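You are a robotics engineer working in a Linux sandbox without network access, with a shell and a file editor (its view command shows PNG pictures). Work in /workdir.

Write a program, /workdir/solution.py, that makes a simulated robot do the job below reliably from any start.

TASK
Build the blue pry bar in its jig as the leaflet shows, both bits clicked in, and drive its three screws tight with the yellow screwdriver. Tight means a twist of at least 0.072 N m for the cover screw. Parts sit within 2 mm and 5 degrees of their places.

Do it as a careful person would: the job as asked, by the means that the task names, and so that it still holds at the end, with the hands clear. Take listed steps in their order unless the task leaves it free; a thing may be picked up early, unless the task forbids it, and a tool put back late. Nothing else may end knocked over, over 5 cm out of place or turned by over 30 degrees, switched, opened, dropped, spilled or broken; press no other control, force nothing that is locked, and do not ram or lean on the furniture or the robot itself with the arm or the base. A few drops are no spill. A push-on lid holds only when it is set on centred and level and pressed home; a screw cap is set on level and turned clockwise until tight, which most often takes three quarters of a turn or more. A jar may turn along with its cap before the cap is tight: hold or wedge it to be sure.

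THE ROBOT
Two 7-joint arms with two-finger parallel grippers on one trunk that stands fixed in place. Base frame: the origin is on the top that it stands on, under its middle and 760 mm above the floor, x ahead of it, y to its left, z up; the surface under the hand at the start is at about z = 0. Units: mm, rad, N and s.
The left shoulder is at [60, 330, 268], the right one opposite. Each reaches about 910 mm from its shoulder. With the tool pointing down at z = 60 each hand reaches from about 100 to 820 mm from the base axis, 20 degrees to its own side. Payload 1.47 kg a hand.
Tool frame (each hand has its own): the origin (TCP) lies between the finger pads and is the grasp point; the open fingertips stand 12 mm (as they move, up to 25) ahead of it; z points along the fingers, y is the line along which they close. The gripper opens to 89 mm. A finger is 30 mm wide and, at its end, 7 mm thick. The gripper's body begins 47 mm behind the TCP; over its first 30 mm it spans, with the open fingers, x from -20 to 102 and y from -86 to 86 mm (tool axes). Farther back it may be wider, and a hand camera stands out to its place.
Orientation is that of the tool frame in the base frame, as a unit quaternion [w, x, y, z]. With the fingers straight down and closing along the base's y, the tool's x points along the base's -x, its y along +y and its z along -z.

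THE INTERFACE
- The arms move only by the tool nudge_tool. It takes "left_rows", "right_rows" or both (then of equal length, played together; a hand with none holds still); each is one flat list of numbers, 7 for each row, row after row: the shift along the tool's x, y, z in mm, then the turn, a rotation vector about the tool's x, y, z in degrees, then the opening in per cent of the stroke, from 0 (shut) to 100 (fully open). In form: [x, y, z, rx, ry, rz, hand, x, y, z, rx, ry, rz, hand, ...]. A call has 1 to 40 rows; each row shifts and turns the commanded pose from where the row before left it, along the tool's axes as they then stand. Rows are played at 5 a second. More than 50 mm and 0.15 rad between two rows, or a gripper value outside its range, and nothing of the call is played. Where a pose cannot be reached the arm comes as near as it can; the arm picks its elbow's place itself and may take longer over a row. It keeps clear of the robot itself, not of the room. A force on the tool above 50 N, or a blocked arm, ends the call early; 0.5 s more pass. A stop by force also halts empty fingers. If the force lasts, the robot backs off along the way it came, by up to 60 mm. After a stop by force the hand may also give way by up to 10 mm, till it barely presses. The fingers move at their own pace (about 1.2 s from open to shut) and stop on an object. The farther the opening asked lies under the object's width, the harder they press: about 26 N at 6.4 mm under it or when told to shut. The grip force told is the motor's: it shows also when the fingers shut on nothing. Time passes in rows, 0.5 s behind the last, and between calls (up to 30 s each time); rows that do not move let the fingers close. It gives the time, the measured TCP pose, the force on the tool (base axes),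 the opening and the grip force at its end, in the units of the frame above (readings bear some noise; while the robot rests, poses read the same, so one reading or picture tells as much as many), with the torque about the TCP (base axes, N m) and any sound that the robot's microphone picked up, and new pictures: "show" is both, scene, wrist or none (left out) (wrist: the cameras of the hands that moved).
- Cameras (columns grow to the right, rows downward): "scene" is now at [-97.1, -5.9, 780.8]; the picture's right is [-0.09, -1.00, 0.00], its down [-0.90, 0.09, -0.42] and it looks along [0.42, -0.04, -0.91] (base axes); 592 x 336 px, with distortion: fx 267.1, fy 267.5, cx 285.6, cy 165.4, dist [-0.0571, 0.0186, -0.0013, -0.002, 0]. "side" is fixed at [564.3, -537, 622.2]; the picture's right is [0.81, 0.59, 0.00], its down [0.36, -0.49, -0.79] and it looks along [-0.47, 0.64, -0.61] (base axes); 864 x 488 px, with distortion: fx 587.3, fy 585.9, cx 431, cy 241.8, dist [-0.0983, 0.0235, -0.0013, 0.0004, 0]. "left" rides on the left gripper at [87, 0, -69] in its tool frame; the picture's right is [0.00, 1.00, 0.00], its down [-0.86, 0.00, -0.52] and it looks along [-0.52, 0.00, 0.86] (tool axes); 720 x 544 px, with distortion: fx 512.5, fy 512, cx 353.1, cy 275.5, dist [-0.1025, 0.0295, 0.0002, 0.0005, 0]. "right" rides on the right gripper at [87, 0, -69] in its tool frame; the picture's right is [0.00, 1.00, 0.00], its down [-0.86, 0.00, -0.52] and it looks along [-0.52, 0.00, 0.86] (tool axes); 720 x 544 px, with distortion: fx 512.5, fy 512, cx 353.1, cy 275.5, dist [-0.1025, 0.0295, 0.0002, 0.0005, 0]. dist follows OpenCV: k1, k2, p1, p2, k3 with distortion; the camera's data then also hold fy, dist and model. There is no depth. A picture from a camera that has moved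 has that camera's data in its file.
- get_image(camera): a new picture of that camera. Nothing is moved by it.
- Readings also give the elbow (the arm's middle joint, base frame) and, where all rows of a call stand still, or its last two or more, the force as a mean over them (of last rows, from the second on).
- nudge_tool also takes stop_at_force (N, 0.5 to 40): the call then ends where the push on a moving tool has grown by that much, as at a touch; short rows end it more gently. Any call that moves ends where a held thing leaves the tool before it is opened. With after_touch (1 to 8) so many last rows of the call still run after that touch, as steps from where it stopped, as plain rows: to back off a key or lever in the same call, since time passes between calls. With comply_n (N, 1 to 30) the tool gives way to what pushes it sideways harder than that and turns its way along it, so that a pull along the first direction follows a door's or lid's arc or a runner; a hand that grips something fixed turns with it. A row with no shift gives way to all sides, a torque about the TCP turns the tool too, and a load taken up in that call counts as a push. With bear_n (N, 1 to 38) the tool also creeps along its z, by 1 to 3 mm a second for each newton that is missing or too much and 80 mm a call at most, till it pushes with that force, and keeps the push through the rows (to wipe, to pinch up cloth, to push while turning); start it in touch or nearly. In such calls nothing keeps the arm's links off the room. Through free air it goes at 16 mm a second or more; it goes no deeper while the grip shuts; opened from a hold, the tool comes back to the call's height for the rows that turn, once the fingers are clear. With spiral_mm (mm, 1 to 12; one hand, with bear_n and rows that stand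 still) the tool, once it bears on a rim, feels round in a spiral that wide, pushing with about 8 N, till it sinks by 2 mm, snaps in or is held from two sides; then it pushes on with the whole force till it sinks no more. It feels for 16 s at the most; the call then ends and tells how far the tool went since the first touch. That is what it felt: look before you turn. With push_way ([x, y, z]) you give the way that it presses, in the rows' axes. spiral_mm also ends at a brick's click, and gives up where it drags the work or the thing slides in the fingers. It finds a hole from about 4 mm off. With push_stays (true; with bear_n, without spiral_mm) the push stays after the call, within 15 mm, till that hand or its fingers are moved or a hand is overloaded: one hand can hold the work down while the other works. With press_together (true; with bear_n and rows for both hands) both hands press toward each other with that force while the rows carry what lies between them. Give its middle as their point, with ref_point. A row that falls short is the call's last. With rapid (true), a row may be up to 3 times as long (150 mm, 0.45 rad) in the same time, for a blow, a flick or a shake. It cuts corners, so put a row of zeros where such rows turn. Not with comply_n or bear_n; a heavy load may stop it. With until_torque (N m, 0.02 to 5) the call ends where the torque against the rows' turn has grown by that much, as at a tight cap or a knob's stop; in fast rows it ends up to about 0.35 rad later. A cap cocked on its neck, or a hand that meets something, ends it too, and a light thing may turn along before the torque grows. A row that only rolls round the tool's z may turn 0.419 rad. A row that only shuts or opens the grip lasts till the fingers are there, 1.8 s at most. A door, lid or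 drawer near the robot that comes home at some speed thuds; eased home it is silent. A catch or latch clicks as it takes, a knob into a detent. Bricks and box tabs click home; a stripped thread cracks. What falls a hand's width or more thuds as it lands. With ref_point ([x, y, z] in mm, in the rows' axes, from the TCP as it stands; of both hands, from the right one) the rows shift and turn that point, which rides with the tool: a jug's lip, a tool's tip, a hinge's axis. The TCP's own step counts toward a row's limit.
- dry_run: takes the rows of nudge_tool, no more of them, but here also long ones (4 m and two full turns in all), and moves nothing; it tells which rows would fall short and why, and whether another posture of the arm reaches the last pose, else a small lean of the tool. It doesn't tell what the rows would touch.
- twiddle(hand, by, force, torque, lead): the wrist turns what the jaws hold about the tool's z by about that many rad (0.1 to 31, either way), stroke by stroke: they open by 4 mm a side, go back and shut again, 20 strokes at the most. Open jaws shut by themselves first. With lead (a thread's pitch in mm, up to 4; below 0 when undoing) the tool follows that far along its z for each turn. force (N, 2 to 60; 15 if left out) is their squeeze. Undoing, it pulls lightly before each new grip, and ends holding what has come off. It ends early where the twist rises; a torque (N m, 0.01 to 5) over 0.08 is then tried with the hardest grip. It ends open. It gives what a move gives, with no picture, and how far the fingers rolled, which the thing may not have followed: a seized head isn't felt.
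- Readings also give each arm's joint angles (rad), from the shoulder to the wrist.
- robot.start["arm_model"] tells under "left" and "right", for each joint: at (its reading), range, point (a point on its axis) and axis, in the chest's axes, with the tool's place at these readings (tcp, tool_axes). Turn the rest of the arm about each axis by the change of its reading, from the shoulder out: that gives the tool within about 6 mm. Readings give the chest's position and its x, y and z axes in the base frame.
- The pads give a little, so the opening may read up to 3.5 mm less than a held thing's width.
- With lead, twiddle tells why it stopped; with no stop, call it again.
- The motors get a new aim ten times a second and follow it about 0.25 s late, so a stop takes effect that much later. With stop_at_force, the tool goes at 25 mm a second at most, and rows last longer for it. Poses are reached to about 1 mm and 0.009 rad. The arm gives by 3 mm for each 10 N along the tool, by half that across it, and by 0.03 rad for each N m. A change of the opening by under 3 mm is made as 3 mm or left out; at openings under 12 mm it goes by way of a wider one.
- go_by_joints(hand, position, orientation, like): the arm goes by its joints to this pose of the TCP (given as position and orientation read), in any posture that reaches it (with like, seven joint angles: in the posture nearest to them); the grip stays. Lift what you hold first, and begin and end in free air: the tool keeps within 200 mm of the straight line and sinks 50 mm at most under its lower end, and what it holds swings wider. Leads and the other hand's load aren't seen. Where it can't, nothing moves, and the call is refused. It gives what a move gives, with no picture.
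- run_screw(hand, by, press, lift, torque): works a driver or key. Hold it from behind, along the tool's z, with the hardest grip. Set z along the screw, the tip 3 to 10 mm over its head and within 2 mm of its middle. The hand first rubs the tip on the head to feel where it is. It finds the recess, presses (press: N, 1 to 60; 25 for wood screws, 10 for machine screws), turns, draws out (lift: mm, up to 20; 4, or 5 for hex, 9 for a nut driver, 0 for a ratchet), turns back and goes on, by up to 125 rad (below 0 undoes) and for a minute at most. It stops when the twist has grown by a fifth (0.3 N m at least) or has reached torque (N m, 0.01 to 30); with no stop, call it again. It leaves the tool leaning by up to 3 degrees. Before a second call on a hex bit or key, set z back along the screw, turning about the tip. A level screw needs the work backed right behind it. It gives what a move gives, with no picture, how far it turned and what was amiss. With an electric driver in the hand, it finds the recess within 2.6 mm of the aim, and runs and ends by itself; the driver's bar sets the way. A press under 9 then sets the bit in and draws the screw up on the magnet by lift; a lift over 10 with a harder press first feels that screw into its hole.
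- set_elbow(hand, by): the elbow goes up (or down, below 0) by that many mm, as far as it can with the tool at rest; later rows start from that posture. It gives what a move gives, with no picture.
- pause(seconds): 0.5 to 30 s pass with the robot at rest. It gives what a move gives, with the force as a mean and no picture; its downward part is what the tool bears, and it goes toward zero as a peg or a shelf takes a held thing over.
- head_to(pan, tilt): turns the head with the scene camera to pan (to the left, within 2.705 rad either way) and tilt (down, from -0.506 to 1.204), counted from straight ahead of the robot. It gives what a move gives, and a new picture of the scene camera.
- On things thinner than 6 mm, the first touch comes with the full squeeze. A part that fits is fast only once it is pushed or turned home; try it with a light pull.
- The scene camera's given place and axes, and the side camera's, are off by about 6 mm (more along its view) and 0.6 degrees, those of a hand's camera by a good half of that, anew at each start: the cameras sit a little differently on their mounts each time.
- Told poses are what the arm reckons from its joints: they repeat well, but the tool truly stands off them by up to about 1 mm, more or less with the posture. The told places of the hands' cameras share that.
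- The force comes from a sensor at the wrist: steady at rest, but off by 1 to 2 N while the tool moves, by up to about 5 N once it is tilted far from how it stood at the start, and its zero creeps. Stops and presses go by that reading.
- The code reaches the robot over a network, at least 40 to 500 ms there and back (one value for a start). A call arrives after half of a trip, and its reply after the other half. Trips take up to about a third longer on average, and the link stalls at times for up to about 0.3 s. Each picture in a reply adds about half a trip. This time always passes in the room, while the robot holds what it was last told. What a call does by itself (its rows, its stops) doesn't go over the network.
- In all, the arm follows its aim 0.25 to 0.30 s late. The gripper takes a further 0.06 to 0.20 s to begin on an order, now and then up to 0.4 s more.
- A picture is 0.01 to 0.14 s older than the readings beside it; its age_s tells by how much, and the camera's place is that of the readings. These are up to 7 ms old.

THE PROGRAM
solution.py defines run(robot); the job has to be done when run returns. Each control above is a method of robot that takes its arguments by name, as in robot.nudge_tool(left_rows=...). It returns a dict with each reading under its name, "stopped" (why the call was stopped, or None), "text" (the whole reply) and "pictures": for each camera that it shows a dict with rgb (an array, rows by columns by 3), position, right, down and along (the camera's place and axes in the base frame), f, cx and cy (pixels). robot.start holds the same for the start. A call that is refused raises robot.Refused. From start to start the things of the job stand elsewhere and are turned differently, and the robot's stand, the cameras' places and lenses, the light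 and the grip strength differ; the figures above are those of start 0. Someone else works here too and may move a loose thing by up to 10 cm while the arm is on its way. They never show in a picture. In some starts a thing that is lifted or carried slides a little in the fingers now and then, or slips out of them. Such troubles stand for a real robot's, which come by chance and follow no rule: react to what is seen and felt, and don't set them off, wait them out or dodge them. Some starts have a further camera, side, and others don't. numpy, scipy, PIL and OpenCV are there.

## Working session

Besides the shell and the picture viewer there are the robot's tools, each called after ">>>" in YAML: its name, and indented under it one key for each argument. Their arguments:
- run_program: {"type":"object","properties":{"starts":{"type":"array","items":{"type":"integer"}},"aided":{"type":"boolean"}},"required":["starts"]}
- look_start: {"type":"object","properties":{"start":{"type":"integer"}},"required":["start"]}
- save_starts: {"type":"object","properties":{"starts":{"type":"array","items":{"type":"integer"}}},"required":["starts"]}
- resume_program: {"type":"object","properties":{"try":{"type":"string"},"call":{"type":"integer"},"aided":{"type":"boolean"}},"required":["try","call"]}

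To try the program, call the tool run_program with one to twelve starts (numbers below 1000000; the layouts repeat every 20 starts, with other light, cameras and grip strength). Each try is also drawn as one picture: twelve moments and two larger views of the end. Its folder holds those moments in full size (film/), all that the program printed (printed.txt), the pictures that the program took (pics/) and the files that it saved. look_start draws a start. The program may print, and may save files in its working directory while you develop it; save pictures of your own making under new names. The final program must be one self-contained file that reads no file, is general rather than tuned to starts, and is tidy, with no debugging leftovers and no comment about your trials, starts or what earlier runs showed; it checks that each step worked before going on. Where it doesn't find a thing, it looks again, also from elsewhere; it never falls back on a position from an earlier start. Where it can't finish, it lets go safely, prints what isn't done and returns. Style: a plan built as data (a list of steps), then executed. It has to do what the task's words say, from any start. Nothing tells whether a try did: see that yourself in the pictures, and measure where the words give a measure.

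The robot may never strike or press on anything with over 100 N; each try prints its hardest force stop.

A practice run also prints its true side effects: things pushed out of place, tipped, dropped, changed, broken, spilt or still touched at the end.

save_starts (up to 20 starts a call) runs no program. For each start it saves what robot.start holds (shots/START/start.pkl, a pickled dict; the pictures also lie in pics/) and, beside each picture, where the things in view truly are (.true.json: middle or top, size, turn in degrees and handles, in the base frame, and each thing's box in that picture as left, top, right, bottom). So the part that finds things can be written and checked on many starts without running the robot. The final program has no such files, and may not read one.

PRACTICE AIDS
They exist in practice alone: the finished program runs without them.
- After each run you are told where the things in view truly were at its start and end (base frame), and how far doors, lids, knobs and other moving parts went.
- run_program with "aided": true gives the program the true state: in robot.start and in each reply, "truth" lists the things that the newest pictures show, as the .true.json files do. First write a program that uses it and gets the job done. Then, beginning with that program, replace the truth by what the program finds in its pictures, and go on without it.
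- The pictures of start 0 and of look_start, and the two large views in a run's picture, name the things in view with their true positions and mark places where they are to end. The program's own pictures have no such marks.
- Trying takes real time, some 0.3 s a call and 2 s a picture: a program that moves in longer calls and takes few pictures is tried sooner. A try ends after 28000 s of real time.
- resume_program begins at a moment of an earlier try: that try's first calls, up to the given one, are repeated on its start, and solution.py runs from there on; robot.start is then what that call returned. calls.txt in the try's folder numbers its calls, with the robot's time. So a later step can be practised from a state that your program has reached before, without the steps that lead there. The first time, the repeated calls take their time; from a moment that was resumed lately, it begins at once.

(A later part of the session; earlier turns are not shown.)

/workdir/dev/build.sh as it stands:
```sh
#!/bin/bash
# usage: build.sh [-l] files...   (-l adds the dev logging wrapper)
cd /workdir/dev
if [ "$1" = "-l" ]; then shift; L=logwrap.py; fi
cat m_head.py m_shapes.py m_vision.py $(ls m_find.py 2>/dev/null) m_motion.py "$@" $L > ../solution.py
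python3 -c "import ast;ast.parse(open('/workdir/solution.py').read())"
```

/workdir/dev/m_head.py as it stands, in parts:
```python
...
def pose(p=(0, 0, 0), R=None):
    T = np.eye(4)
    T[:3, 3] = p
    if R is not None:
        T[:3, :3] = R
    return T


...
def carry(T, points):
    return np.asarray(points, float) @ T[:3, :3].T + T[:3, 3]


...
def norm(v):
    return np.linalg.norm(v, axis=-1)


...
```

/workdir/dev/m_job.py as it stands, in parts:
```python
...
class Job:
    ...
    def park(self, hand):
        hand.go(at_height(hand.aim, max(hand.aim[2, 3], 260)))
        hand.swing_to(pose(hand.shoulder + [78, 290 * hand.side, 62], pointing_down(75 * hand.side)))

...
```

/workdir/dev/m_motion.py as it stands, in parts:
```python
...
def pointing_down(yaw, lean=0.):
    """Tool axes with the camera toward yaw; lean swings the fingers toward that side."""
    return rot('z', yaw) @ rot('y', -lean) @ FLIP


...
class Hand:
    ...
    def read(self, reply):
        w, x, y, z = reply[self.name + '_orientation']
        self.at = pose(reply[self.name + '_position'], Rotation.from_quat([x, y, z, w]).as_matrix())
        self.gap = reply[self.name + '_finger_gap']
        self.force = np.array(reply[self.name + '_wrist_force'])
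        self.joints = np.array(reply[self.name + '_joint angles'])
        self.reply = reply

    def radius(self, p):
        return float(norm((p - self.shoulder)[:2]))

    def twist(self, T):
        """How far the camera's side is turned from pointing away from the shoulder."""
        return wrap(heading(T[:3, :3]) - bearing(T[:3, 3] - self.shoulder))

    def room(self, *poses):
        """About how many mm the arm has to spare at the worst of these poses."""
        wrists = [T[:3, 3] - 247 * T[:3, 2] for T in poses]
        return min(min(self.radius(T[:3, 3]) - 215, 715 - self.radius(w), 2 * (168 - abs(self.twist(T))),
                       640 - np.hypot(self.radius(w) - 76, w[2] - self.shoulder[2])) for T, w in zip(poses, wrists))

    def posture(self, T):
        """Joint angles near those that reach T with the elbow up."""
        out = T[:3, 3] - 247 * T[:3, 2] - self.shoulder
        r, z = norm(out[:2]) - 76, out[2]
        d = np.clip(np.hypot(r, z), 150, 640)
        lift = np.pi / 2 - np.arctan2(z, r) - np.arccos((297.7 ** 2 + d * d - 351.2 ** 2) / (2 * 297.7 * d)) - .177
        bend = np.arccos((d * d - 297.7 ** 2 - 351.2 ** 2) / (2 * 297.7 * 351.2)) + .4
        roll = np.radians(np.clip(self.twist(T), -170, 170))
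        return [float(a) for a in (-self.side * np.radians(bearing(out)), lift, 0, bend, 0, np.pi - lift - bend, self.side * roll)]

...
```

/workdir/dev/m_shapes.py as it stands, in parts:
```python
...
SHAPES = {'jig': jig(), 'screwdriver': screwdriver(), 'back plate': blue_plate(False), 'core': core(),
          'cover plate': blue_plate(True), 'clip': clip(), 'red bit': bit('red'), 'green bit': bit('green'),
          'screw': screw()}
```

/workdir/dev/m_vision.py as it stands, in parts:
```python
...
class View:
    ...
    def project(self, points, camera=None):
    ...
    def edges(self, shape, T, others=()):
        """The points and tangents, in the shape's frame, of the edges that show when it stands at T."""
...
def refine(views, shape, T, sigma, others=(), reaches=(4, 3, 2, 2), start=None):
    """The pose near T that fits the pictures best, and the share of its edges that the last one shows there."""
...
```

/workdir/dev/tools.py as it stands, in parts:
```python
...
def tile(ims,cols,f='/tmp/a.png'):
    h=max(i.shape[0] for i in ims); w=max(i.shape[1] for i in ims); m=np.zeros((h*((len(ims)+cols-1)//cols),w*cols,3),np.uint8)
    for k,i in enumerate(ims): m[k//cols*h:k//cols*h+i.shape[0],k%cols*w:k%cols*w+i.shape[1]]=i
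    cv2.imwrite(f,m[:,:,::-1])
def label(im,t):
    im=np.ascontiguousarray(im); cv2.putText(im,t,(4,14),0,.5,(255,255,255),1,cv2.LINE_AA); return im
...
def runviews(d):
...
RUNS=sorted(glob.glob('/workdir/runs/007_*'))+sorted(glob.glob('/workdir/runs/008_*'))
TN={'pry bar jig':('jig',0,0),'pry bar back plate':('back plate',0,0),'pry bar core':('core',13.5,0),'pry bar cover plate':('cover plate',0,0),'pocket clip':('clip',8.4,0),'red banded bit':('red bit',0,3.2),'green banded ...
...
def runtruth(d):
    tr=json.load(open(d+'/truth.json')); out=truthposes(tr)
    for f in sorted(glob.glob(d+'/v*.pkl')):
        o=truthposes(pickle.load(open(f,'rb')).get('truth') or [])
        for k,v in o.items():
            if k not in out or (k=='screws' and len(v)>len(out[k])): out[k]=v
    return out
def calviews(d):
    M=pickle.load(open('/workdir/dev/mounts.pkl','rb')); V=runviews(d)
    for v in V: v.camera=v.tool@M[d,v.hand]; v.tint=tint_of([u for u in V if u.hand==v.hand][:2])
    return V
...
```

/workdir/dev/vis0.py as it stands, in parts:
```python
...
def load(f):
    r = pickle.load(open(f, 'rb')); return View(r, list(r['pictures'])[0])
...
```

View /tmp/a.png

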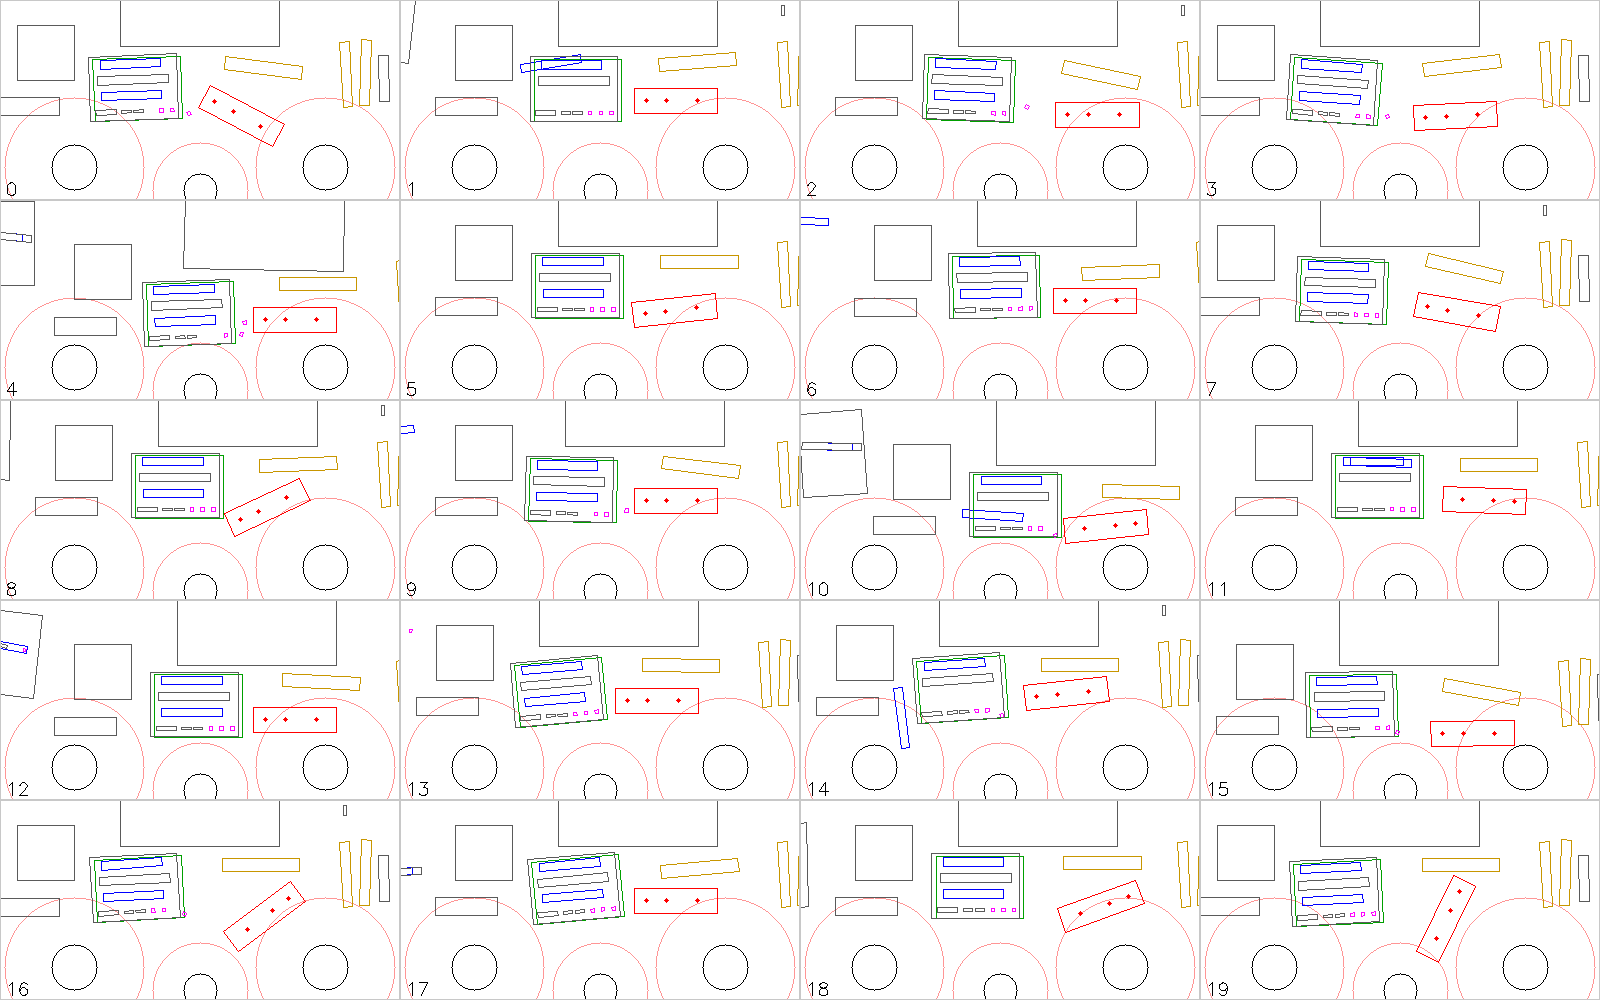

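```bash
cd /workdir; python3 - <<'E'
import pickle
L=pickle.load(open('/workdir/dev/layouts.pkl','rb'))
for k,l in enumerate(L):
    print(k,[(t['name'][:12],t['centre'],t['size'],t['yaw']) for t in l if t['name'] in('parts board','cross screwdriver','pry bar leaflet')])
E
cat runs/010_start5/printed.txt | head -5; ls runs/009_start5/
```

```text
0 [('pry bar leaf', [475.0, 0.0, 133.0], [420.0, 193.0, 265.0], -90.0), ('cross screwd', [321.0, -167.0, 15.0], [204.0, 34.0, 31.0], -97.0), ('parts board', [269.0, 175.0, 11.0], [230.0, 170.0, 22.0], -88.0), ('cross screwd', [304.0, -385.0, 11.0], [172.0, 26.0, 23.0], 3.0)]
1 [('pry bar leaf', [475.0, -100.0, 133.0], [420.0, 193.0, 265.0], -90.0), ('cross screwd', [337.0, -257.0, 15.0], [204.0, 34.0, 31.0], -86.0), ('parts board', [266.0, 69.0, 11.0], [230.0, 170.0, 22.0], -90.0), ('cross screwd', [304.0, -485.0, 11.0], [172.0, 26.0, 23.0], 3.0)]
2 [('pry bar leaf', [475.0, -100.0, 133.0], [420.0, 193.0, 265.0], -90.0), ('cross screwd', [302.0, -266.0, 15.0], [204.0, 34.0, 31.0], -102.0), ('parts board', [268.0, 87.0, 11.0], [230.0, 170.0, 22.0], -92.0), ('cross screwd', [304.0, -485.0, 11.0], [172.0, 26.0, 23.0], 3.0)]
3 [('pry bar leaf', [475.0, 0.0, 133.0], [420.0, 193.0, 265.0], -90.0), ('cross screwd', [328.0, -163.0, 15.0], [204.0, 34.0, 31.0], -83.0), ('parts board', [263.0, 179.0, 11.0], [230.0, 170.0, 22.0], -94.0), ('cross screwd', [304.0, -385.0, 11.0], [172.0, 26.0, 23.0], 3.0)]
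4 [('pry bar leaf', [412.0, -169.0, 133.0], [420.0, 193.0, 265.0], -91.0), ('cross screwd', [280.0, -310.0, 15.0], [204.0, 34.0, 31.0], -90.0), ('parts board', [203.0, 34.0, 11.0], [230.0, 170.0, 22.0], -88.0), ('cross screwd', [254.0, -535.0, 11.0], [172.0, 26.0, 23.0], 3.0)]
5 [('parts board', [275.0, 65.0, 11.0], [230.0, 170.0, 22.0], -90.0), ('pry bar leaf', [475.0, -100.0, 133.0], [420.0, 193.0, 265.0], -90.0), ('cross screwd', [336.0, -262.0, 15.0], [204.0, 34.0, 31.0], -90.0), ('cross screwd', [304.0, -485.0, 11.0], [172.0, 26.0, 23.0], 3.0)]
6 [('pry bar leaf', [475.0, -150.0, 133.0], [420.0, 193.0, 265.0], -90.0), ('parts board', [275.0, 19.0, 11.0], [230.0, 170.0, 22.0], -89.0), ('cross screwd', [309.0, -318.0, 15.0], [204.0, 34.0, 31.0], -88.0), ('cross screwd', [304.0, -535.0, 11.0], [172.0, 26.0, 23.0], 3.0)]
7 [('pry bar leaf', [475.0, 0.0, 133.0], [420.0, 193.0, 265.0], -90.0), ('cross screwd', [319.0, -170.0, 15.0], [204.0, 34.0, 31.0], -103.0), ('parts board', [262.0, 158.0, 11.0], [230.0, 170.0, 22.0], -92.0), ('cross screwd', [304.0, -385.0, 11.0], [172.0, 26.0, 23.0], 3.0)]
8 [('pry bar leaf', [475.0, -100.0, 133.0], [420.0, 193.0, 265.0], -90.0), ('cross screwd', [331.0, -259.0, 15.0], [204.0, 34.0, 31.0], -88.0), ('parts board', [275.0, 65.0, 11.0], [230.0, 170.0, 22.0], -90.0), ('cross screwd', [304.0, -485.0, 11.0], [172.0, 26.0, 23.0], 3.0)]
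9 [('pry bar leaf', [473.0, -118.0, 133.0], [420.0, 193.0, 265.0], -90.0), ('cross screwd', [323.0, -266.0, 15.0], [204.0, 34.0, 31.0], -97.0), ('parts board', [265.0, 81.0, 11.0], [230.0, 170.0, 22.0], -91.0), ('cross screwd', [304.0, -485.0, 11.0], [172.0, 26.0, 23.0], 3.0)]
10 [('pry bar leaf', [425.0, -200.0, 133.0], [420.0, 193.0, 265.0], -90.0), ('parts board', [225.0, -35.0, 11.0], [230.0, 170.0, 22.0], -90.0), ('cross screwd', [258.0, -371.0, 15.0], [204.0, 34.0, 31.0], -91.0), ('cross screwd', [254.0, -585.0, 11.0], [172.0, 26.0, 23.0], 3.0)]
11 [('pry bar leaf', [475.0, -100.0, 133.0], [420.0, 193.0, 265.0], -90.0), ('parts board', [275.0, 65.0, 11.0], [230.0, 170.0, 22.0], -90.0), ('cross screwd', [328.0, -261.0, 15.0], [204.0, 34.0, 31.0], -90.0), ('cross screwd', [304.0, -485.0, 11.0], [172.0, 26.0, 23.0], 3.0)]
12 [('pry bar leaf', [425.0, -150.0, 133.0], [420.0, 193.0, 265.0], -90.0), ('parts board', [225.0, 15.0, 11.0], [230.0, 170.0, 22.0], -90.0), ('cross screwd', [284.0, -319.0, 15.0], [204.0, 34.0, 31.0], -93.0), ('cross screwd', [254.0, -535.0, 11.0], [172.0, 26.0, 23.0], 3.0)]
13 [('pry bar leaf', [475.0, -50.0, 133.0], [420.0, 193.0, 265.0], -90.0), ('parts board', [259.0, 114.0, 11.0], [230.0, 170.0, 22.0], -85.0), ('cross screwd', [327.0, -213.0, 15.0], [204.0, 34.0, 31.0], -91.0), ('cross screwd', [304.0, -435.0, 11.0], [172.0, 26.0, 23.0], 3.0)]
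14 [('pry bar leaf', [475.0, -50.0, 133.0], [420.0, 193.0, 265.0], -90.0), ('cross screwd', [330.0, -210.0, 15.0], [204.0, 34.0, 31.0], -90.0), ('parts board', [268.0, 109.0, 11.0], [230.0, 170.0, 22.0], -86.0), ('cross screwd', [304.0, -435.0, 11.0], [172.0, 26.0, 23.0], 3.0)]
15 [('pry bar leaf', [425.0, -50.0, 133.0], [420.0, 193.0, 265.0], -90.0), ('cross screwd', [258.0, -215.0, 15.0], [204.0, 34.0, 31.0], -100.0), ('parts board', [225.0, 132.0, 11.0], [230.0, 170.0, 22.0], -89.0), ('cross screwd', [254.0, -435.0, 11.0], [172.0, 26.0, 23.0], 3.0)]
16 [('pry bar leaf', [475.0, 0.0, 133.0], [420.0, 193.0, 265.0], -90.0), ('cross screwd', [330.0, -160.0, 15.0], [204.0, 34.0, 31.0], -90.0), ('parts board', [269.0, 171.0, 11.0], [230.0, 170.0, 22.0], -87.0), ('cross screwd', [304.0, -385.0, 11.0], [172.0, 26.0, 23.0], 3.0)]
17 [('pry bar leaf', [475.0, -100.0, 133.0], [420.0, 193.0, 265.0], -90.0), ('parts board', [268.0, 69.0, 11.0], [230.0, 170.0, 22.0], -85.0), ('cross screwd', [319.0, -263.0, 15.0], [204.0, 34.0, 31.0], -85.0), ('cross screwd', [304.0, -485.0, 11.0], [172.0, 26.0, 23.0], 3.0)]
18 [('pry bar leaf', [475.0, -100.0, 133.0], [420.0, 193.0, 265.0], -90.0), ('cross screwd', [334.0, -270.0, 15.0], [204.0, 34.0, 31.0], -90.0), ('parts board', [274.0, 64.0, 11.0], [230.0, 170.0, 22.0], -90.0), ('cross screwd', [304.0, -485.0, 11.0], [172.0, 26.0, 23.0], 3.0)]
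19 [('pry bar leaf', [475.0, 0.0, 133.0], [420.0, 193.0, 265.0], -90.0), ('cross screwd', [330.0, -160.0, 15.0], [204.0, 34.0, 31.0], -90.0), ('parts board', [258.0, 172.0, 11.0], [230.0, 170.0, 22.0], -87.0), ('cross screwd', [304.0, -385.0, 11.0], [172.0, 26.0, 23.0], 3.0)]
[56.1, -321.2, 565.9]
other 30 45 [170, 170, 170, 162, 162, 178, 162, 162]
own   30 45 [178, 194, 186, 186, 194, 194, 170, 170]
other 30 105 [170, 178, 178, 170, 170, 178, 170, 170]
own   30 105 [138, 138, 138, 154, 138, 178, 138, 138]
calls.txt
film
film.png
pics
printed.txt
replies.txt
solution.py
v006.pkl
v007.pkl
v008.pkl
v014.pkl
v015.pkl
v016.pkl
v017.pkl
v018.pkl
v023.pkl
```

```bash
cd /workdir
python3 - <<'E'
import re
p='/workdir/dev/m_motion.py'; s=open(p).read()
old=s[s.index("    def room(self"):s.index("    def posture")]
new='''    def room(self, *poses):
        """About how many mm the arm has to spare at the worst of these poses."""
        spare = []
        for T in poses:
            tcp, body, wrist = carry(T, [(0, 0, 0), (0, 0, -130), (0, 0, -247)])
            spare += [self.radius(body) - np.interp(tcp[2], (45, 105, 210), (194, 178, 154)),
                      norm((body - self.shoulder * (1, -1, 1))[:2]) - np.interp(tcp[2], (105, 210), (178, 234)),
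                      norm(body[:2]) - 125, 715 - self.radius(wrist), 2 * (168 - abs(self.twist(T))),
                      640 - np.hypot(self.radius(wrist) - 76, wrist[2] - self.shoulder[2])]
        return float(min(spare))

'''
s=s.replace(old,new); open(p,'w').write(s)
p='/workdir/dev/m_job.py'; s=open(p).read()
s=s.replace("pose(hand.shoulder + [78, 290 * hand.side, 62], pointing_down(75 * hand.side))","pose((290, 730 * hand.side, 330), pointing_down(60 * hand.side))")
open(p,'w').write(s)
E
dev/build.sh -l m_job.py
```

```text
(no output)
```

>>> run_program:
  starts: [13]
  aided: true

```text
start 13: the program ran to its end; ended at 123 s after 56 calls; force stops 0; side effects: none; picture: runs/012_start13/film.png
truly, at the start (base frame, mm): pry bar jig middle [235.0, -150.0, 15.0], turned -90.0 degrees; pry bar back plate middle [238.0, 118.0, 24.0], turned -85.0 degrees; pry bar core middle [280.0, 116.0, 19.0], turned -85.0 degrees; pry bar cover plate middle [321.0, 126.0, 17.0], turned -85.0 degrees; pocket clip middle [190.0, 183.0, 19.0], turned -85.0 degrees; red banded bit middle [195.0, 129.0, 19.0], turned -85.0 degrees; green banded bit middle [197.0, 98.0, 19.0], turned -85.0 degrees; cover screw middle [200.0, 65.0, 18.0], turned -85.0 degrees; cover screw middle [203.0, 37.0, 18.0], turned -85.0 degrees; cover screw middle [206.0, 9.0, 18.0], turned -85.0 degrees; pry bar leaflet middle [475.0, -50.0, 133.0], turned -90.0 degrees; steel parts dish middle [360.0, 355.0, 21.0], turned -90.0 degrees; parts board middle [259.0, 114.0, 11.0], turned -85.0 degrees; cross screwdriver middle [327.0, -213.0, 15.0], turned -91.0 degrees; wallet middle [660.0, 120.0, 9.0], turned -83.0 degrees; vernier calliper middle [219.0, 402.0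, 3.0], turned -90.0 degrees
truly, at the end (base frame, mm): pry bar jig middle [235.0, -150.0, 15.0], turned -90.0 degrees; pry bar back plate middle [235.0, -136.0, 30.0], turned -90.0 degrees; pry bar core middle [235.0, -150.0, 29.0], turned -90.0 degrees; pry bar cover plate middle [321.0, 126.0, 17.0], turned -85.0 degrees; pocket clip middle [190.0, 183.0, 19.0], turned -85.0 degrees; red banded bit middle [235.0, -146.0, 35.0], turned -90.0 degrees; green banded bit middle [235.0, -175.0, 35.0], turned -90.0 degrees; cover screw middle [200.0, 65.0, 18.0], turned -85.0 degrees; cover screw middle [203.0, 37.0, 18.0], turned -85.0 degrees; cover screw middle [206.0, 9.0, 18.0], turned -85.0 degrees; cross screwdriver middle [327.0, -213.0, 15.0], turned -91.0 degrees; pry bar leaflet middle [475.0, -50.0, 133.0], turned -90.0 degrees; cross screwdriver middle [304.0, -435.0, 11.0], turned 3.0 degrees; parts board middle [259.0, 114.0, 11.0], turned -85.0 degrees; flat screwdriver middle [309.0, -485.0, 11.0], turned -2.0 degrees; pry bar cover plate middle [424.0, 558.0, 26.0], turned -94.0 degrees
truly, parts that move: calliper slide slides from 0 (shut) to 100 (open) mm: -0 at the start, -0 to -0 on the way, -0 at the end
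0.1]
#20   placed 0.88 [0.1 -0.1 -0.2|-0.0 -0.1 -0.0]
#20 core survey 0.69 [278.0 127.9 13.9|-0.1 0.5 -84.6]
#20   hand right 95.40 62.47
#21   first 0.83 [278.8 130.1 16.7|-0.1 0.4 -85.0]
#22   second 0.82 [278.9 130.2 17.0|-0.4 0.4 -84.9]
#25   gripped 0.00 22.00 [ 0.1  0.3 -0.2] [-0.2 0.3 -0.5|0.2 -0.0 0.0]
#27   held 0.69 [0.8 -0.0 -0.4|-0.0 0.3 -0.1] 22.00
#27   jig 0.58 [234.4 -149.5 -0.6|0.0 0.0 -90.0]
#27   onto 0.83 [-0.1 -0.1 0.0|0.0 -0.0 0.0]
#28   hover off [1.0 0.4 0.5|0.1 0.3 -0.0]
#29   short 13.45 [-0.1  0.  -1.8] stopped in row 6 (right hand): the force on the tool changed by as much as was asked; the commanded pose now lies on the row's line, as far along as the tool got [0.7 0.5 -12.4|0.1 0.3 -0.0]
#32   jig 0.72 [234.6 -149.5 0.4|0.0 0.1 -90.1]
#32   onto 0.75 [-0.1 -0.6 0.0|-0.0 -0.0 0.1]
#32   placed 0.88 [-0.2 -0.0 0.5|-0.0 0.2 0.1]
#32 red bit survey 0.75 [192.8 129.6 12.9|0.0 0.1 -86.5]
#32   hand right 93.46 59.91
#33   first 0.59 [193.2 126.8 12.8|-0.1 -0.1 -86.1]
#34   second 0.71 [194.8 128.9 18.9|-0.1 -0.1 -85.8]
#37   gripped 0.00 7.20 [-0.1  0.1 -0.3] [-0.5 0.0 -0.8|-0.1 0.1 -0.0]
#39   held 0.48 [0.0 0.0 0.0|-0.0 0.0 -0.1] 7.20
#39   jig 0.59 [235.0 -149.9 0.4|0.1 0.1 -90.0]
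#39   onto 0.69 [-0.2 -0.2 3.1|-0.0 -0.0 0.2]
#40   hover off [-0.2 -0.6 -0.4|-0.0 -0.2 0.1]
#41   short 1.86 [-0.2 -0.5  1. ] stopped in row 6 (right hand): the force on the tool changed by as much as was asked; the commanded pose now lies on the row's line, as far along as the tool got [0.3 -0.1 -5.1|-0.0 -0.2 0.1]
#44   jig 0.74 [234.4 -149.6 0.5|-0.0 0.2 -90.1]
#44   onto 0.89 [-0.1 -0.2 3.1|-0.0 -0.0 0.2]
#44   placed 0.57 [-0.3 0.2 -0.5|-0.0 -0.0 -0.1]
#44 green bit survey 0.77 [195.5 95.0 13.1|0.0 -0.0 95.3]
#44   hand right 95.30 38.22
#45   first 0.61 [196.5 96.0 13.4|0.1 0.0 94.2]
#46   second 0.73 [197.5 97.6 18.8|0.1 0.0 94.4]
#49   gripped 0.00 7.20 [ 0.   0.1 -0.2] [0.4 -0.5 -0.1|0.0 0.2 0.0]
#51   held 0.46 [-0.4 0.1 0.0|0.0 0.1 0.2] 7.20
#51   jig 0.71 [235.1 -149.2 0.8|0.0 0.2 -90.3]
#51   onto 0.81 [-0.1 -0.2 3.2|-0.0 -0.0 0.2]
#52   hover off [-0.2 -0.5 -0.3|-0.1 -0.0 -0.1]
#53   short 0.95 [ 0.  -0.3  0.1] stopped in row 6 (right hand): the force on the tool changed by as much as was asked; the commanded pose now lies on the row's line, as far along as the tool got [0.5 -0.2 -4.1|0.0 0.1 -0.2]
#56   jig 0.79 [234.8 -149.8 0.7|0.1 0.2 -90.3]
#56   onto 0.90 [-0.0 -0.2 3.2|-0.0 -0.0 0.2]
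#56   placed 0.55 [-0.2 -0.1 0.6|0.0 -0.0 -0.0]
```

```bash
cd /workdir; cat > /tmp/v.py <<'E'
exec(open('/workdir/dev/tools.py').read())
V={v.n:v for v in runviews('runs/012_start13')}
print(sorted(V))
tile([label(V[n].rgb,str(n)) for n in (39,40,44,56)],2)
E
python3 /tmp/v.py; head -22 runs/012_start13/printed.txt; grep -A12 '^#41' runs/012_start13/replies.txt | cut -c1-400
```

```text
[6, 7, 8, 9, 10, 15, 16, 18, 20, 21, 22, 27, 28, 30, 32, 33, 34, 39, 40, 42, 44, 45, 46, 51, 52, 54, 56]
#8 calibrated right 0.78 [1.9 5.2 2.6|-0.0 -0.0 0.0]
#8 jig 0.94 [233.3 -152.0 0.4|-0.8 -0.3 -90.0]
#8 back plate survey 0.95 [236.6 115.5 16.0|-0.1 -0.0 -84.8]
#8   hand right 95.19 64.41
#9   first 0.75 [237.1 117.6 16.6|-0.2 -0.1 -84.8]
#10   second 0.78 [237.6 118.0 17.6|-0.4 -0.1 -85.0]
#13   gripped 0.00 22.00 [ 0.5 -0.3  0.3] [-0.6 -0.2 -0.3|-0.2 -0.1 0.1]
#15   held 0.79 [0.3 -0.0 -0.4|-0.0 -0.0 0.0] 22.00
#15   jig 0.79 [235.2 -149.4 0.8|-0.0 0.1 -90.1]
#16   hover off [-0.2 -0.8 0.2|-0.1 -0.0 -0.1]
#17   short 5.67 [-0.1 -0.1 -0.9] stopped in row 8 (right hand): the force on the tool changed by as much as was asked; the commanded pose now lies on the row's line, as far along as the tool got [0.1 -0.3 -4.7|-0.1 -0.0 -0.1]
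#20   jig 0.73 [234.4 -149.5 -0.1|-0.0 0.1 -90.1]
#20   placed 0.88 [0.1 -0.1 -0.2|-0.0 -0.1 -0.0]
#20 core survey 0.69 [278.0 127.9 13.9|-0.1 0.5 -84.6]
#20   hand right 95.40 62.47
#21   first 0.83 [278.8 130.1 16.7|-0.1 0.4 -85.0]
#22   second 0.82 [278.9 130.2 17.0|-0.4 0.4 -84.9]
#25   gripped 0.00 22.00 [ 0.1  0.3 -0.2] [-0.2 0.3 -0.5|0.2 -0.0 0.0]
#27   held 0.69 [0.8 -0.0 -0.4|-0.0 0.3 -0.1] 22.00
#27   jig 0.58 [234.4 -149.5 -0.6|0.0 0.0 -90.0]
#27   onto 0.83 [-0.1 -0.1 0.0|0.0 -0.0 0.0]
#28   hover off [1.0 0.4 0.5|0.1 0.3 -0.0]
#41 nudge_tool {'right_rows': '6 rows, last [0.0, 0.0, 0.0, 0.0, -0.0, -0.0, 0.0]', 'stop_at_force': 3.5}
time_s: 90.7
left_position: [289.8, 729.6, 330.0]
left_orientation: [0.001, 0.866, 0.499, -0.001]
left_wrist_force: [-0.1, -0.1, 0.1]
left_wrist_torque: [0.01, -0.02, 0.01]
left_finger_gap: 88.8
left_grip_force: 0.1
left_joint angles: [-0.935, -0.061, -0.11, 1.815, -0.007, 1.389, 0.002]
left_elbow: [76.1, 361.0, 564.0]
right_position: [234.7, -142.6, 57.1]
right_orientation: [0.0, 0.706, 0.708, 0.0]
right_wrist_force: [-0.2, -0.5, 1.0]
```

View /tmp/a.png

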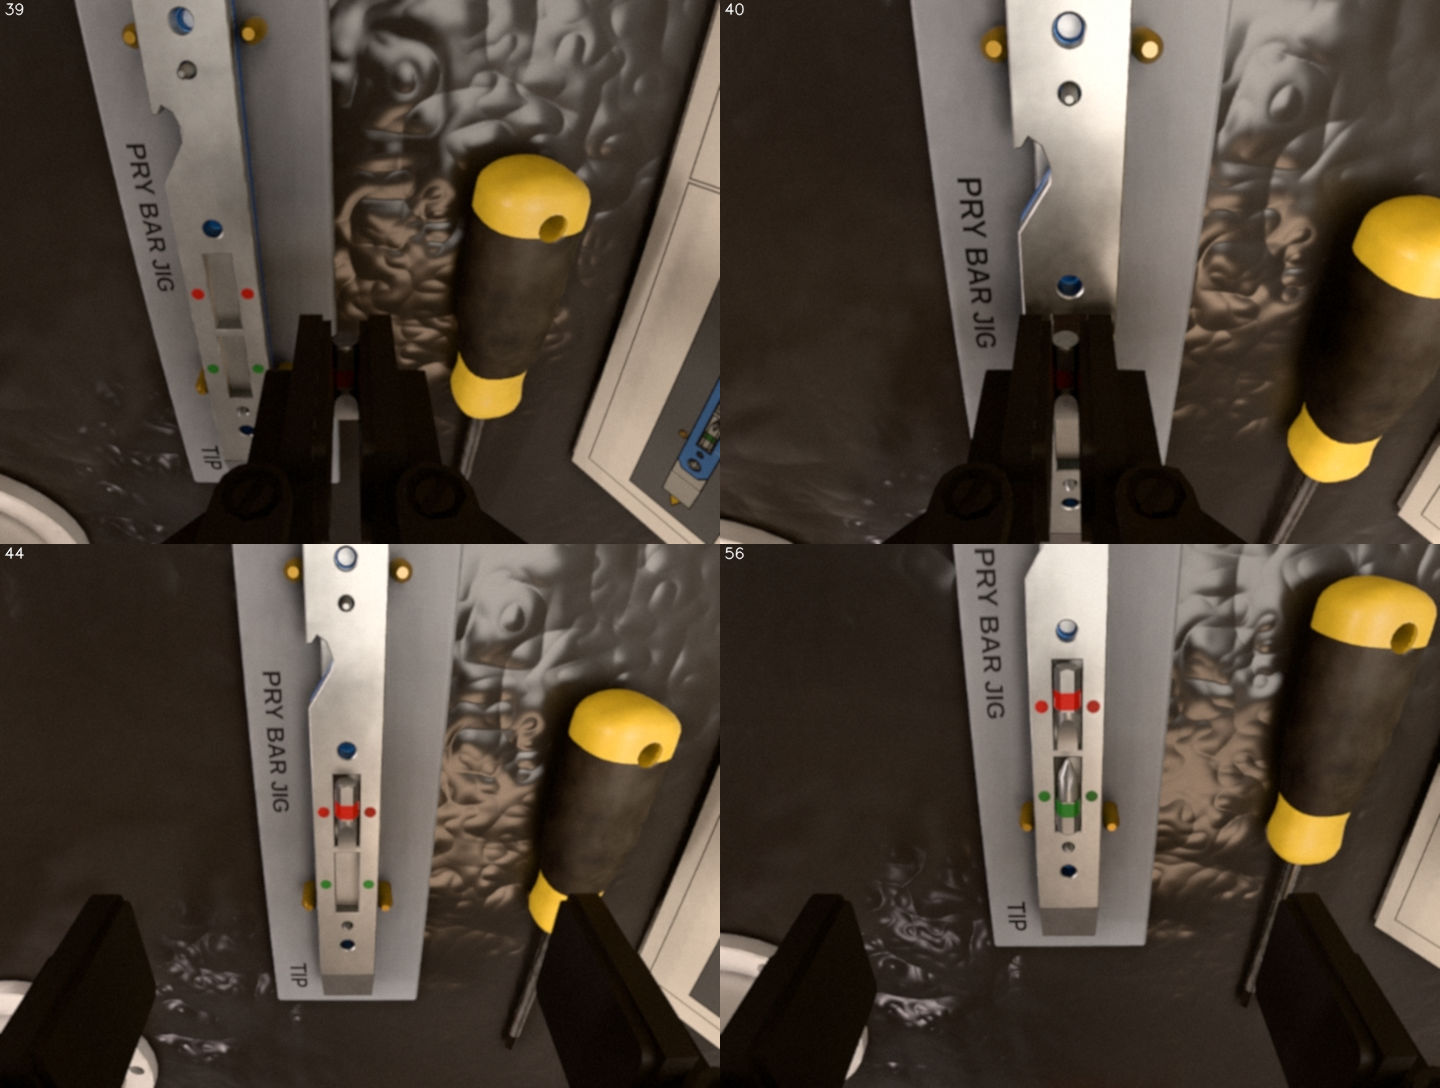

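```bash
cd /workdir; cat > /tmp/v.py <<'E'
exec(open('/workdir/dev/tools.py').read())
V={v.n:v for v in runviews('runs/012_start13')}
for n in (20,32,42,44,56):
    print(n,[(t['name'][-9:],t['centre'],t['foot_top_z'],t['tilt']) for t in V[n].reply['truth'] if t['name'] in TN and t['centre'][1]<-100])
ims=[]
for n in (44,56):
    v=V[n]; u=v.project(np.array([[235,-160,31.]]))[0].astype(int)
    ims.append(cv2.resize(v.rgb[u[1]-110:u[1]+110,u[0]-60:u[0]+60],None,fx=4,fy=4,interpolation=cv2.INTER_CUBIC))
v=V[39]; u=v.project(np.array([[235,-160,31.]]))[0].astype(int)
ims.append(cv2.resize(v.rgb[u[1]-110:u[1]+110,u[0]-60:u[0]+60],None,fx=4,fy=4,interpolation=cv2.INTER_CUBIC))
tile(ims,3)
E
python3 /tmp/v.py; cat runs/012_start13/truth.json | head -c 300; ls runs/012_start13/film
```

```text
20 [('y bar jig', [235.0, -150.0, 15.0], [0.0, 29.0], 0), ('ack plate', [235.0, -136.0, 30.0], [22.0, 37.0], 0)]
32 [('y bar jig', [235.0, -150.0, 15.0], [0.0, 29.0], 0), ('ack plate', [235.0, -136.0, 30.0], [22.0, 37.0], 0), (' bar core', [235.0, -150.0, 29.0], [26.0, 32.0], 0)]
42 [('y bar jig', [235.0, -150.0, 15.0], [0.0, 29.0], 0), ('ack plate', [235.0, -136.0, 30.0], [22.0, 37.0], 0), (' bar core', [235.0, -150.0, 29.0], [26.0, 32.0], 0), ('anded bit', [235.0, -146.0, 35.0], [32.0, 38.0], 0)]
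44 [('y bar jig', [235.0, -150.0, 15.0], [0.0, 29.0], 0), ('ack plate', [235.0, -136.0, 30.0], [22.0, 37.0], 0), (' bar core', [235.0, -150.0, 29.0], [26.0, 32.0], 0), ('anded bit', [235.0, -146.0, 35.0], [32.0, 38.0], 0)]
56 [('y bar jig', [235.0, -150.0, 15.0], [0.0, 29.0], 0), ('ack plate', [235.0, -136.0, 30.0], [22.0, 37.0], 0), (' bar core', [235.0, -150.0, 29.0], [26.0, 32.0], 0), ('anded bit', [235.0, -146.0, 35.0], [32.0, 38.0], 0), ('anded bit', [235.0, -175.0, 35.0], [31.0, 38.0], 0)]
00_0s.png
01_12s.png
02_21s.png
03_34s.png
04_47s.png
05_60s.png
06_66s.png
07_81s.png
08_92s.png
09_106s.png
10_113s.png
11_123s.pngcat: runs/012_start13/truth.json: No such file or directory
```

View /tmp/a.png

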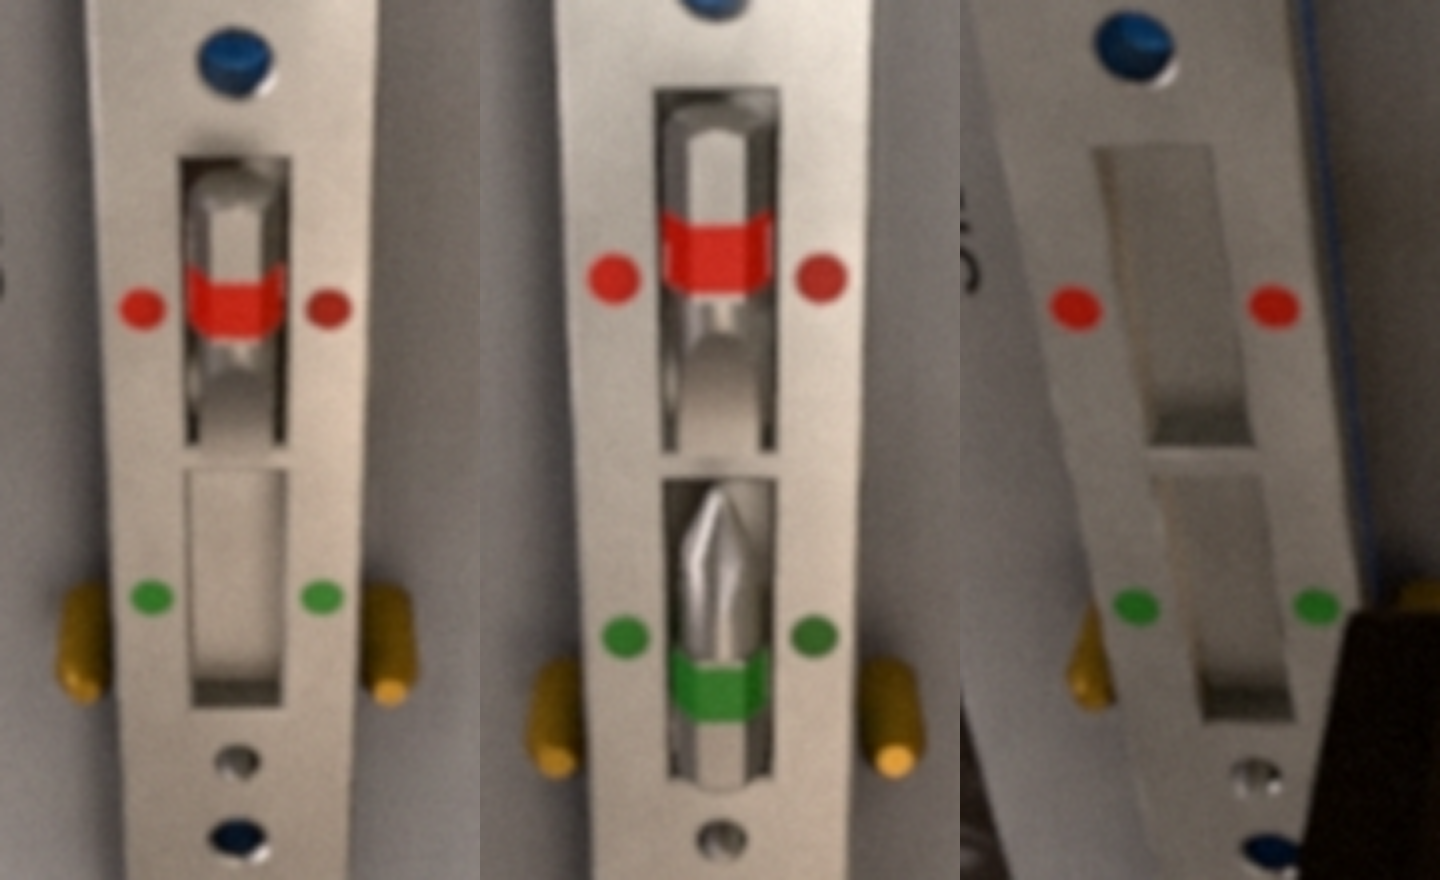

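```bash
cd /workdir; cat > /tmp/v.py <<'E'
exec(open('/workdir/dev/tools.py').read())
res={}
for d in RUNS[2:20:2]:
    V=calviews(d); tr=runtruth(d)
    for hand in ('left','right'):
        row={}
        for n in ('back plate','core','cover plate','clip','red bit','green bit'):
            if n not in tr: continue
            vs=[v for v in V if v.hand==hand and len(v.edges(SHAPES[n],tr[n])[0])>.2*len(SHAPES[n].edges)*(.3 if 'bit' in n else 1)]
            vs.sort(key=lambda v:-v.tool[2,3])
            if len(vs)<2 or vs[-1].tool[2,3]>200: continue
            T,sh=refine(vs,SHAPES[n],tr[n],(3,3,3,.1,.1,2),reaches=(8,5,3,2,2))
            row[n]=(round(T[2,3],1),round(sh,2),len(vs))
        if row: print(d[-8:],hand,row)
E
python3 /tmp/v.py
```

```text
7_start2 left {'green bit': (np.float64(19.3), 0.66, 3)}
7_start2 right {'back plate': (np.float64(17.3), 0.78, 5), 'core': (np.float64(16.8), 0.58, 5), 'cover plate': (np.float64(16.6), 0.33, 5), 'clip': (np.float64(16.9), 0.63, 4), 'red bit': (np.float64(20.3), 0.72, 4), 'green bit': (np.float64(20.4), 0.66, 5)}
7_start4 left {'cover plate': (np.float64(15.4), 0.19, 3), 'green bit': (np.float64(20.1), 0.7, 3)}
7_start4 right {'back plate': (np.float64(15.0), 0.63, 5), 'core': (np.float64(14.8), 0.91, 5), 'cover plate': (np.float64(14.7), 0.92, 5), 'clip': (np.float64(14.2), 0.71, 4), 'red bit': (np.float64(17.8), 0.79, 5), 'green bit': (np.float64(17.5), 0.66, 5)}
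7_start6 left {'core': (np.float64(17.1), 0.27, 3), 'cover plate': (np.float64(16.3), 0.77, 3), 'green bit': (np.float64(19.8), 0.8, 3)}
7_start6 right {'back plate': (np.float64(18.5), 0.75, 5), 'core': (np.float64(16.8), 0.89, 5), 'cover plate': (np.float64(16.6), 0.95, 5), 'clip': (np.float64(17.5), 0.46, 4), 'red bit': (np.float64(20.6), 0.75, 5), 'green bit': (np.float64(20.4), 0.81, 5)}
7_start8 left {'back plate': (np.float64(17.6), 0.51, 3), 'core': (np.float64(16.0), 0.54, 4), 'cover plate': (np.float64(14.4), 0.67, 3), 'red bit': (np.float64(16.8), 0.56, 3)}
7_start8 right {'back plate': (np.float64(16.8), 0.88, 5), 'core': (np.float64(16.1), 0.98, 5), 'cover plate': (np.float64(15.8), 0.95, 5), 'clip': (np.float64(15.9), 0.72, 4), 'red bit': (np.float64(19.2), 0.57, 4), 'green bit': (np.float64(19.2), 0.68, 5)}
_start30 left {'back plate': (np.float64(10.3), 0.64, 5), 'core': (np.float64(16.2), 0.84, 5), 'cover plate': (np.float64(15.5), 0.84, 5), 'clip': (np.float64(16.7), 0.26, 4), 'red bit': (np.float64(19.6), 0.75, 5), 'green bit': (np.float64(19.5), 0.77, 5)}
_start30 right {'back plate': (np.float64(11.0), 0.12, 5), 'core': (np.float64(16.9), 0.79, 5), 'cover plate': (np.float64(16.4), 0.8, 5), 'clip': (np.float64(17.2), 0.4, 5), 'red bit': (np.float64(20.7), 0.73, 5), 'green bit': (np.float64(20.1), 0.76, 5)}
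_start32 left {'back plate': (np.float64(15.3), 0.45, 4), 'cover plate': (np.float64(14.1), 0.56, 4), 'green bit': (np.float64(18.0), 0.33, 4)}
_start32 right {'back plate': (np.float64(18.5), 0.75, 5), 'core': (np.float64(17.3), 0.78, 5), 'cover plate': (np.float64(16.9), 0.66, 5), 'clip': (np.float64(17.8), 0.79, 4), 'red bit': (np.float64(20.8), 0.62, 5), 'green bit': (np.float64(20.8), 0.79, 5)}
_start34 left {'core': (np.float64(15.7), 0.4, 3), 'green bit': (np.float64(18.7), 0.33, 3)}
_start34 right {'core': (np.float64(17.3), 0.86, 5), 'cover plate': (np.float64(16.8), 0.65, 4), 'clip': (np.float64(17.6), 0.56, 4), 'red bit': (np.float64(20.5), 0.88, 4), 'green bit': (np.float64(20.6), 0.84, 4)}
_start36 left {'green bit': (np.float64(19.9), 0.73, 3)}
_start36 right {'back plate': (np.float64(17.4), 0.87, 4), 'core': (np.float64(16.3), 0.96, 4), 'cover plate': (np.float64(16.0), 0.91, 4), 'clip': (np.float64(16.5), 0.55, 4), 'red bit': (np.float64(19.9), 0.83, 4), 'green bit': (np.float64(20.0), 0.91, 4)}
_start38 right {'back plate': (np.float64(17.6), 0.81, 5), 'core': (np.float64(16.4), 0.81, 5), 'cover plate': (np.float64(16.0), 0.9, 5), 'clip': (np.float64(16.7), 0.43, 4), 'red bit': (np.float64(20.0), 0.79, 5), 'green bit': (np.float64(20.0), 0.83, 5)}
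```

```bash
cd /workdir; head -c 900 runs/012_start13/calls.txt; echo; grep -n -E "stopped|lies|reach|sound|click|thud" runs/012_start13/replies.txt | cut -c1-220 | head -20; sed -n '/^#5 /,/^#6 /p' runs/012_start13/replies.txt | cut -c1-300
```

```text
1 1.1 s nudge_tool
2 4.7 s go_by_joints
3 5.9 s nudge_tool
4 7.1 s go_by_joints
5 8.3 s nudge_tool
6 10.0 s nudge_tool
7 12.0 s nudge_tool
8 14.0 s nudge_tool
9 20.9 s nudge_tool
10 23.3 s nudge_tool
11 24.7 s nudge_tool
12 28.1 s nudge_tool
13 29.6 s nudge_tool
14 31.2 s nudge_tool
15 33.9 s nudge_tool
16 35.5 s nudge_tool
17 37.9 s nudge_tool
18 39.6 s nudge_tool
19 41.3 s nudge_tool
20 42.9 s nudge_tool
21 46.8 s nudge_tool
22 49.1 s nudge_tool
23 50.6 s nudge_tool
24 54.0 s nudge_tool
25 55.5 s nudge_tool
26 57.1 s nudge_tool
27 59.8 s nudge_tool
28 62.2 s nudge_tool
29 64.2 s nudge_tool
30 65.8 s nudge_tool
31 67.6 s nudge_tool
32 69.3 s nudge_tool
33 73.9 s nudge_tool
34 76.0 s nudge_tool
35 77.5 s nudge_tool
36 80.8 s nudge_tool
37 82.5 s nudge_tool
38 84.1 s nudge_tool
39 87.0 s nudge_tool
40 88.6 s nudge_tool
41 90.7 s nudge_tool
42 92.3 s nudge_tool
43 94.0 s nudge_tool
44 95.7
383:stopped in row 8 (right hand): the force on the tool changed by as much as was asked; the commanded pose now lies on the row's line, as far along as the tool got
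654:stopped in row 6 (right hand): the force on the tool changed by as much as was asked; the commanded pose now lies on the row's line, as far along as the tool got
925:stopped in row 6 (right hand): the force on the tool changed by as much as was asked; the commanded pose now lies on the row's line, as far along as the tool got
1196:stopped in row 6 (right hand): the force on the tool changed by as much as was asked; the commanded pose now lies on the row's line, as far along as the tool got
#5 nudge_tool {'right_rows': '2 rows, last [0.0, 0.0, 0.0, 0.0, 0.0, 0.0, 100.0]'}
time_s: 8.3
left_position: [289.8, 729.7, 330.5]
left_orientation: [0.001, 0.866, 0.499, -0.001]
left_wrist_force: [0.1, -0.3, -0.1]
left_mean force: [0.17, -0.26, -0.13]
left_wrist_torque: [0.05, 0.03, 0.0]
left_finger_gap: 88.8
left_grip_force: 0.0
left_joint angles: [-0.937, -0.059, -0.108, 1.813, -0.007, 1.391, 0.002]
left_elbow: [76.1, 361.0, 564.0]
right_position: [290.2, -100.0, 319.5]
right_orientation: [-0.215, -0.001, 0.977, 0.0]
right_wrist_force: [-0.1, 0.0, -0.3]
right_mean force: [-0.06, 0.1, -0.22]
right_wrist_torque: [0.0, 0.01, 0.0]
right_finger_gap: 88.8
right_grip_force: 0.0
right_joint angles: [0.862, -0.243, -0.232, 2.018, 0.201, 1.71, -2.505]
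right_elbow: [56.0, -354.0, 565.0]
right joints allow a turn about the tool's z of: [5.585, -0.524]
chest position: [0.1, 0.0, 268.0]
chest axes: [[1.0, 0.0, 0.0], [0.0, 1.0, 0.0], [0.0, 0.0, 1.0]]
head pan, tilt: [0.22, 1.159]
#6 nudge_tool {'right_rows': '5 rows, last [0.0, 0.0, 0.0, 0.0, 0.0, 0.0, 100.0]', 'show': 'wrist'}
```

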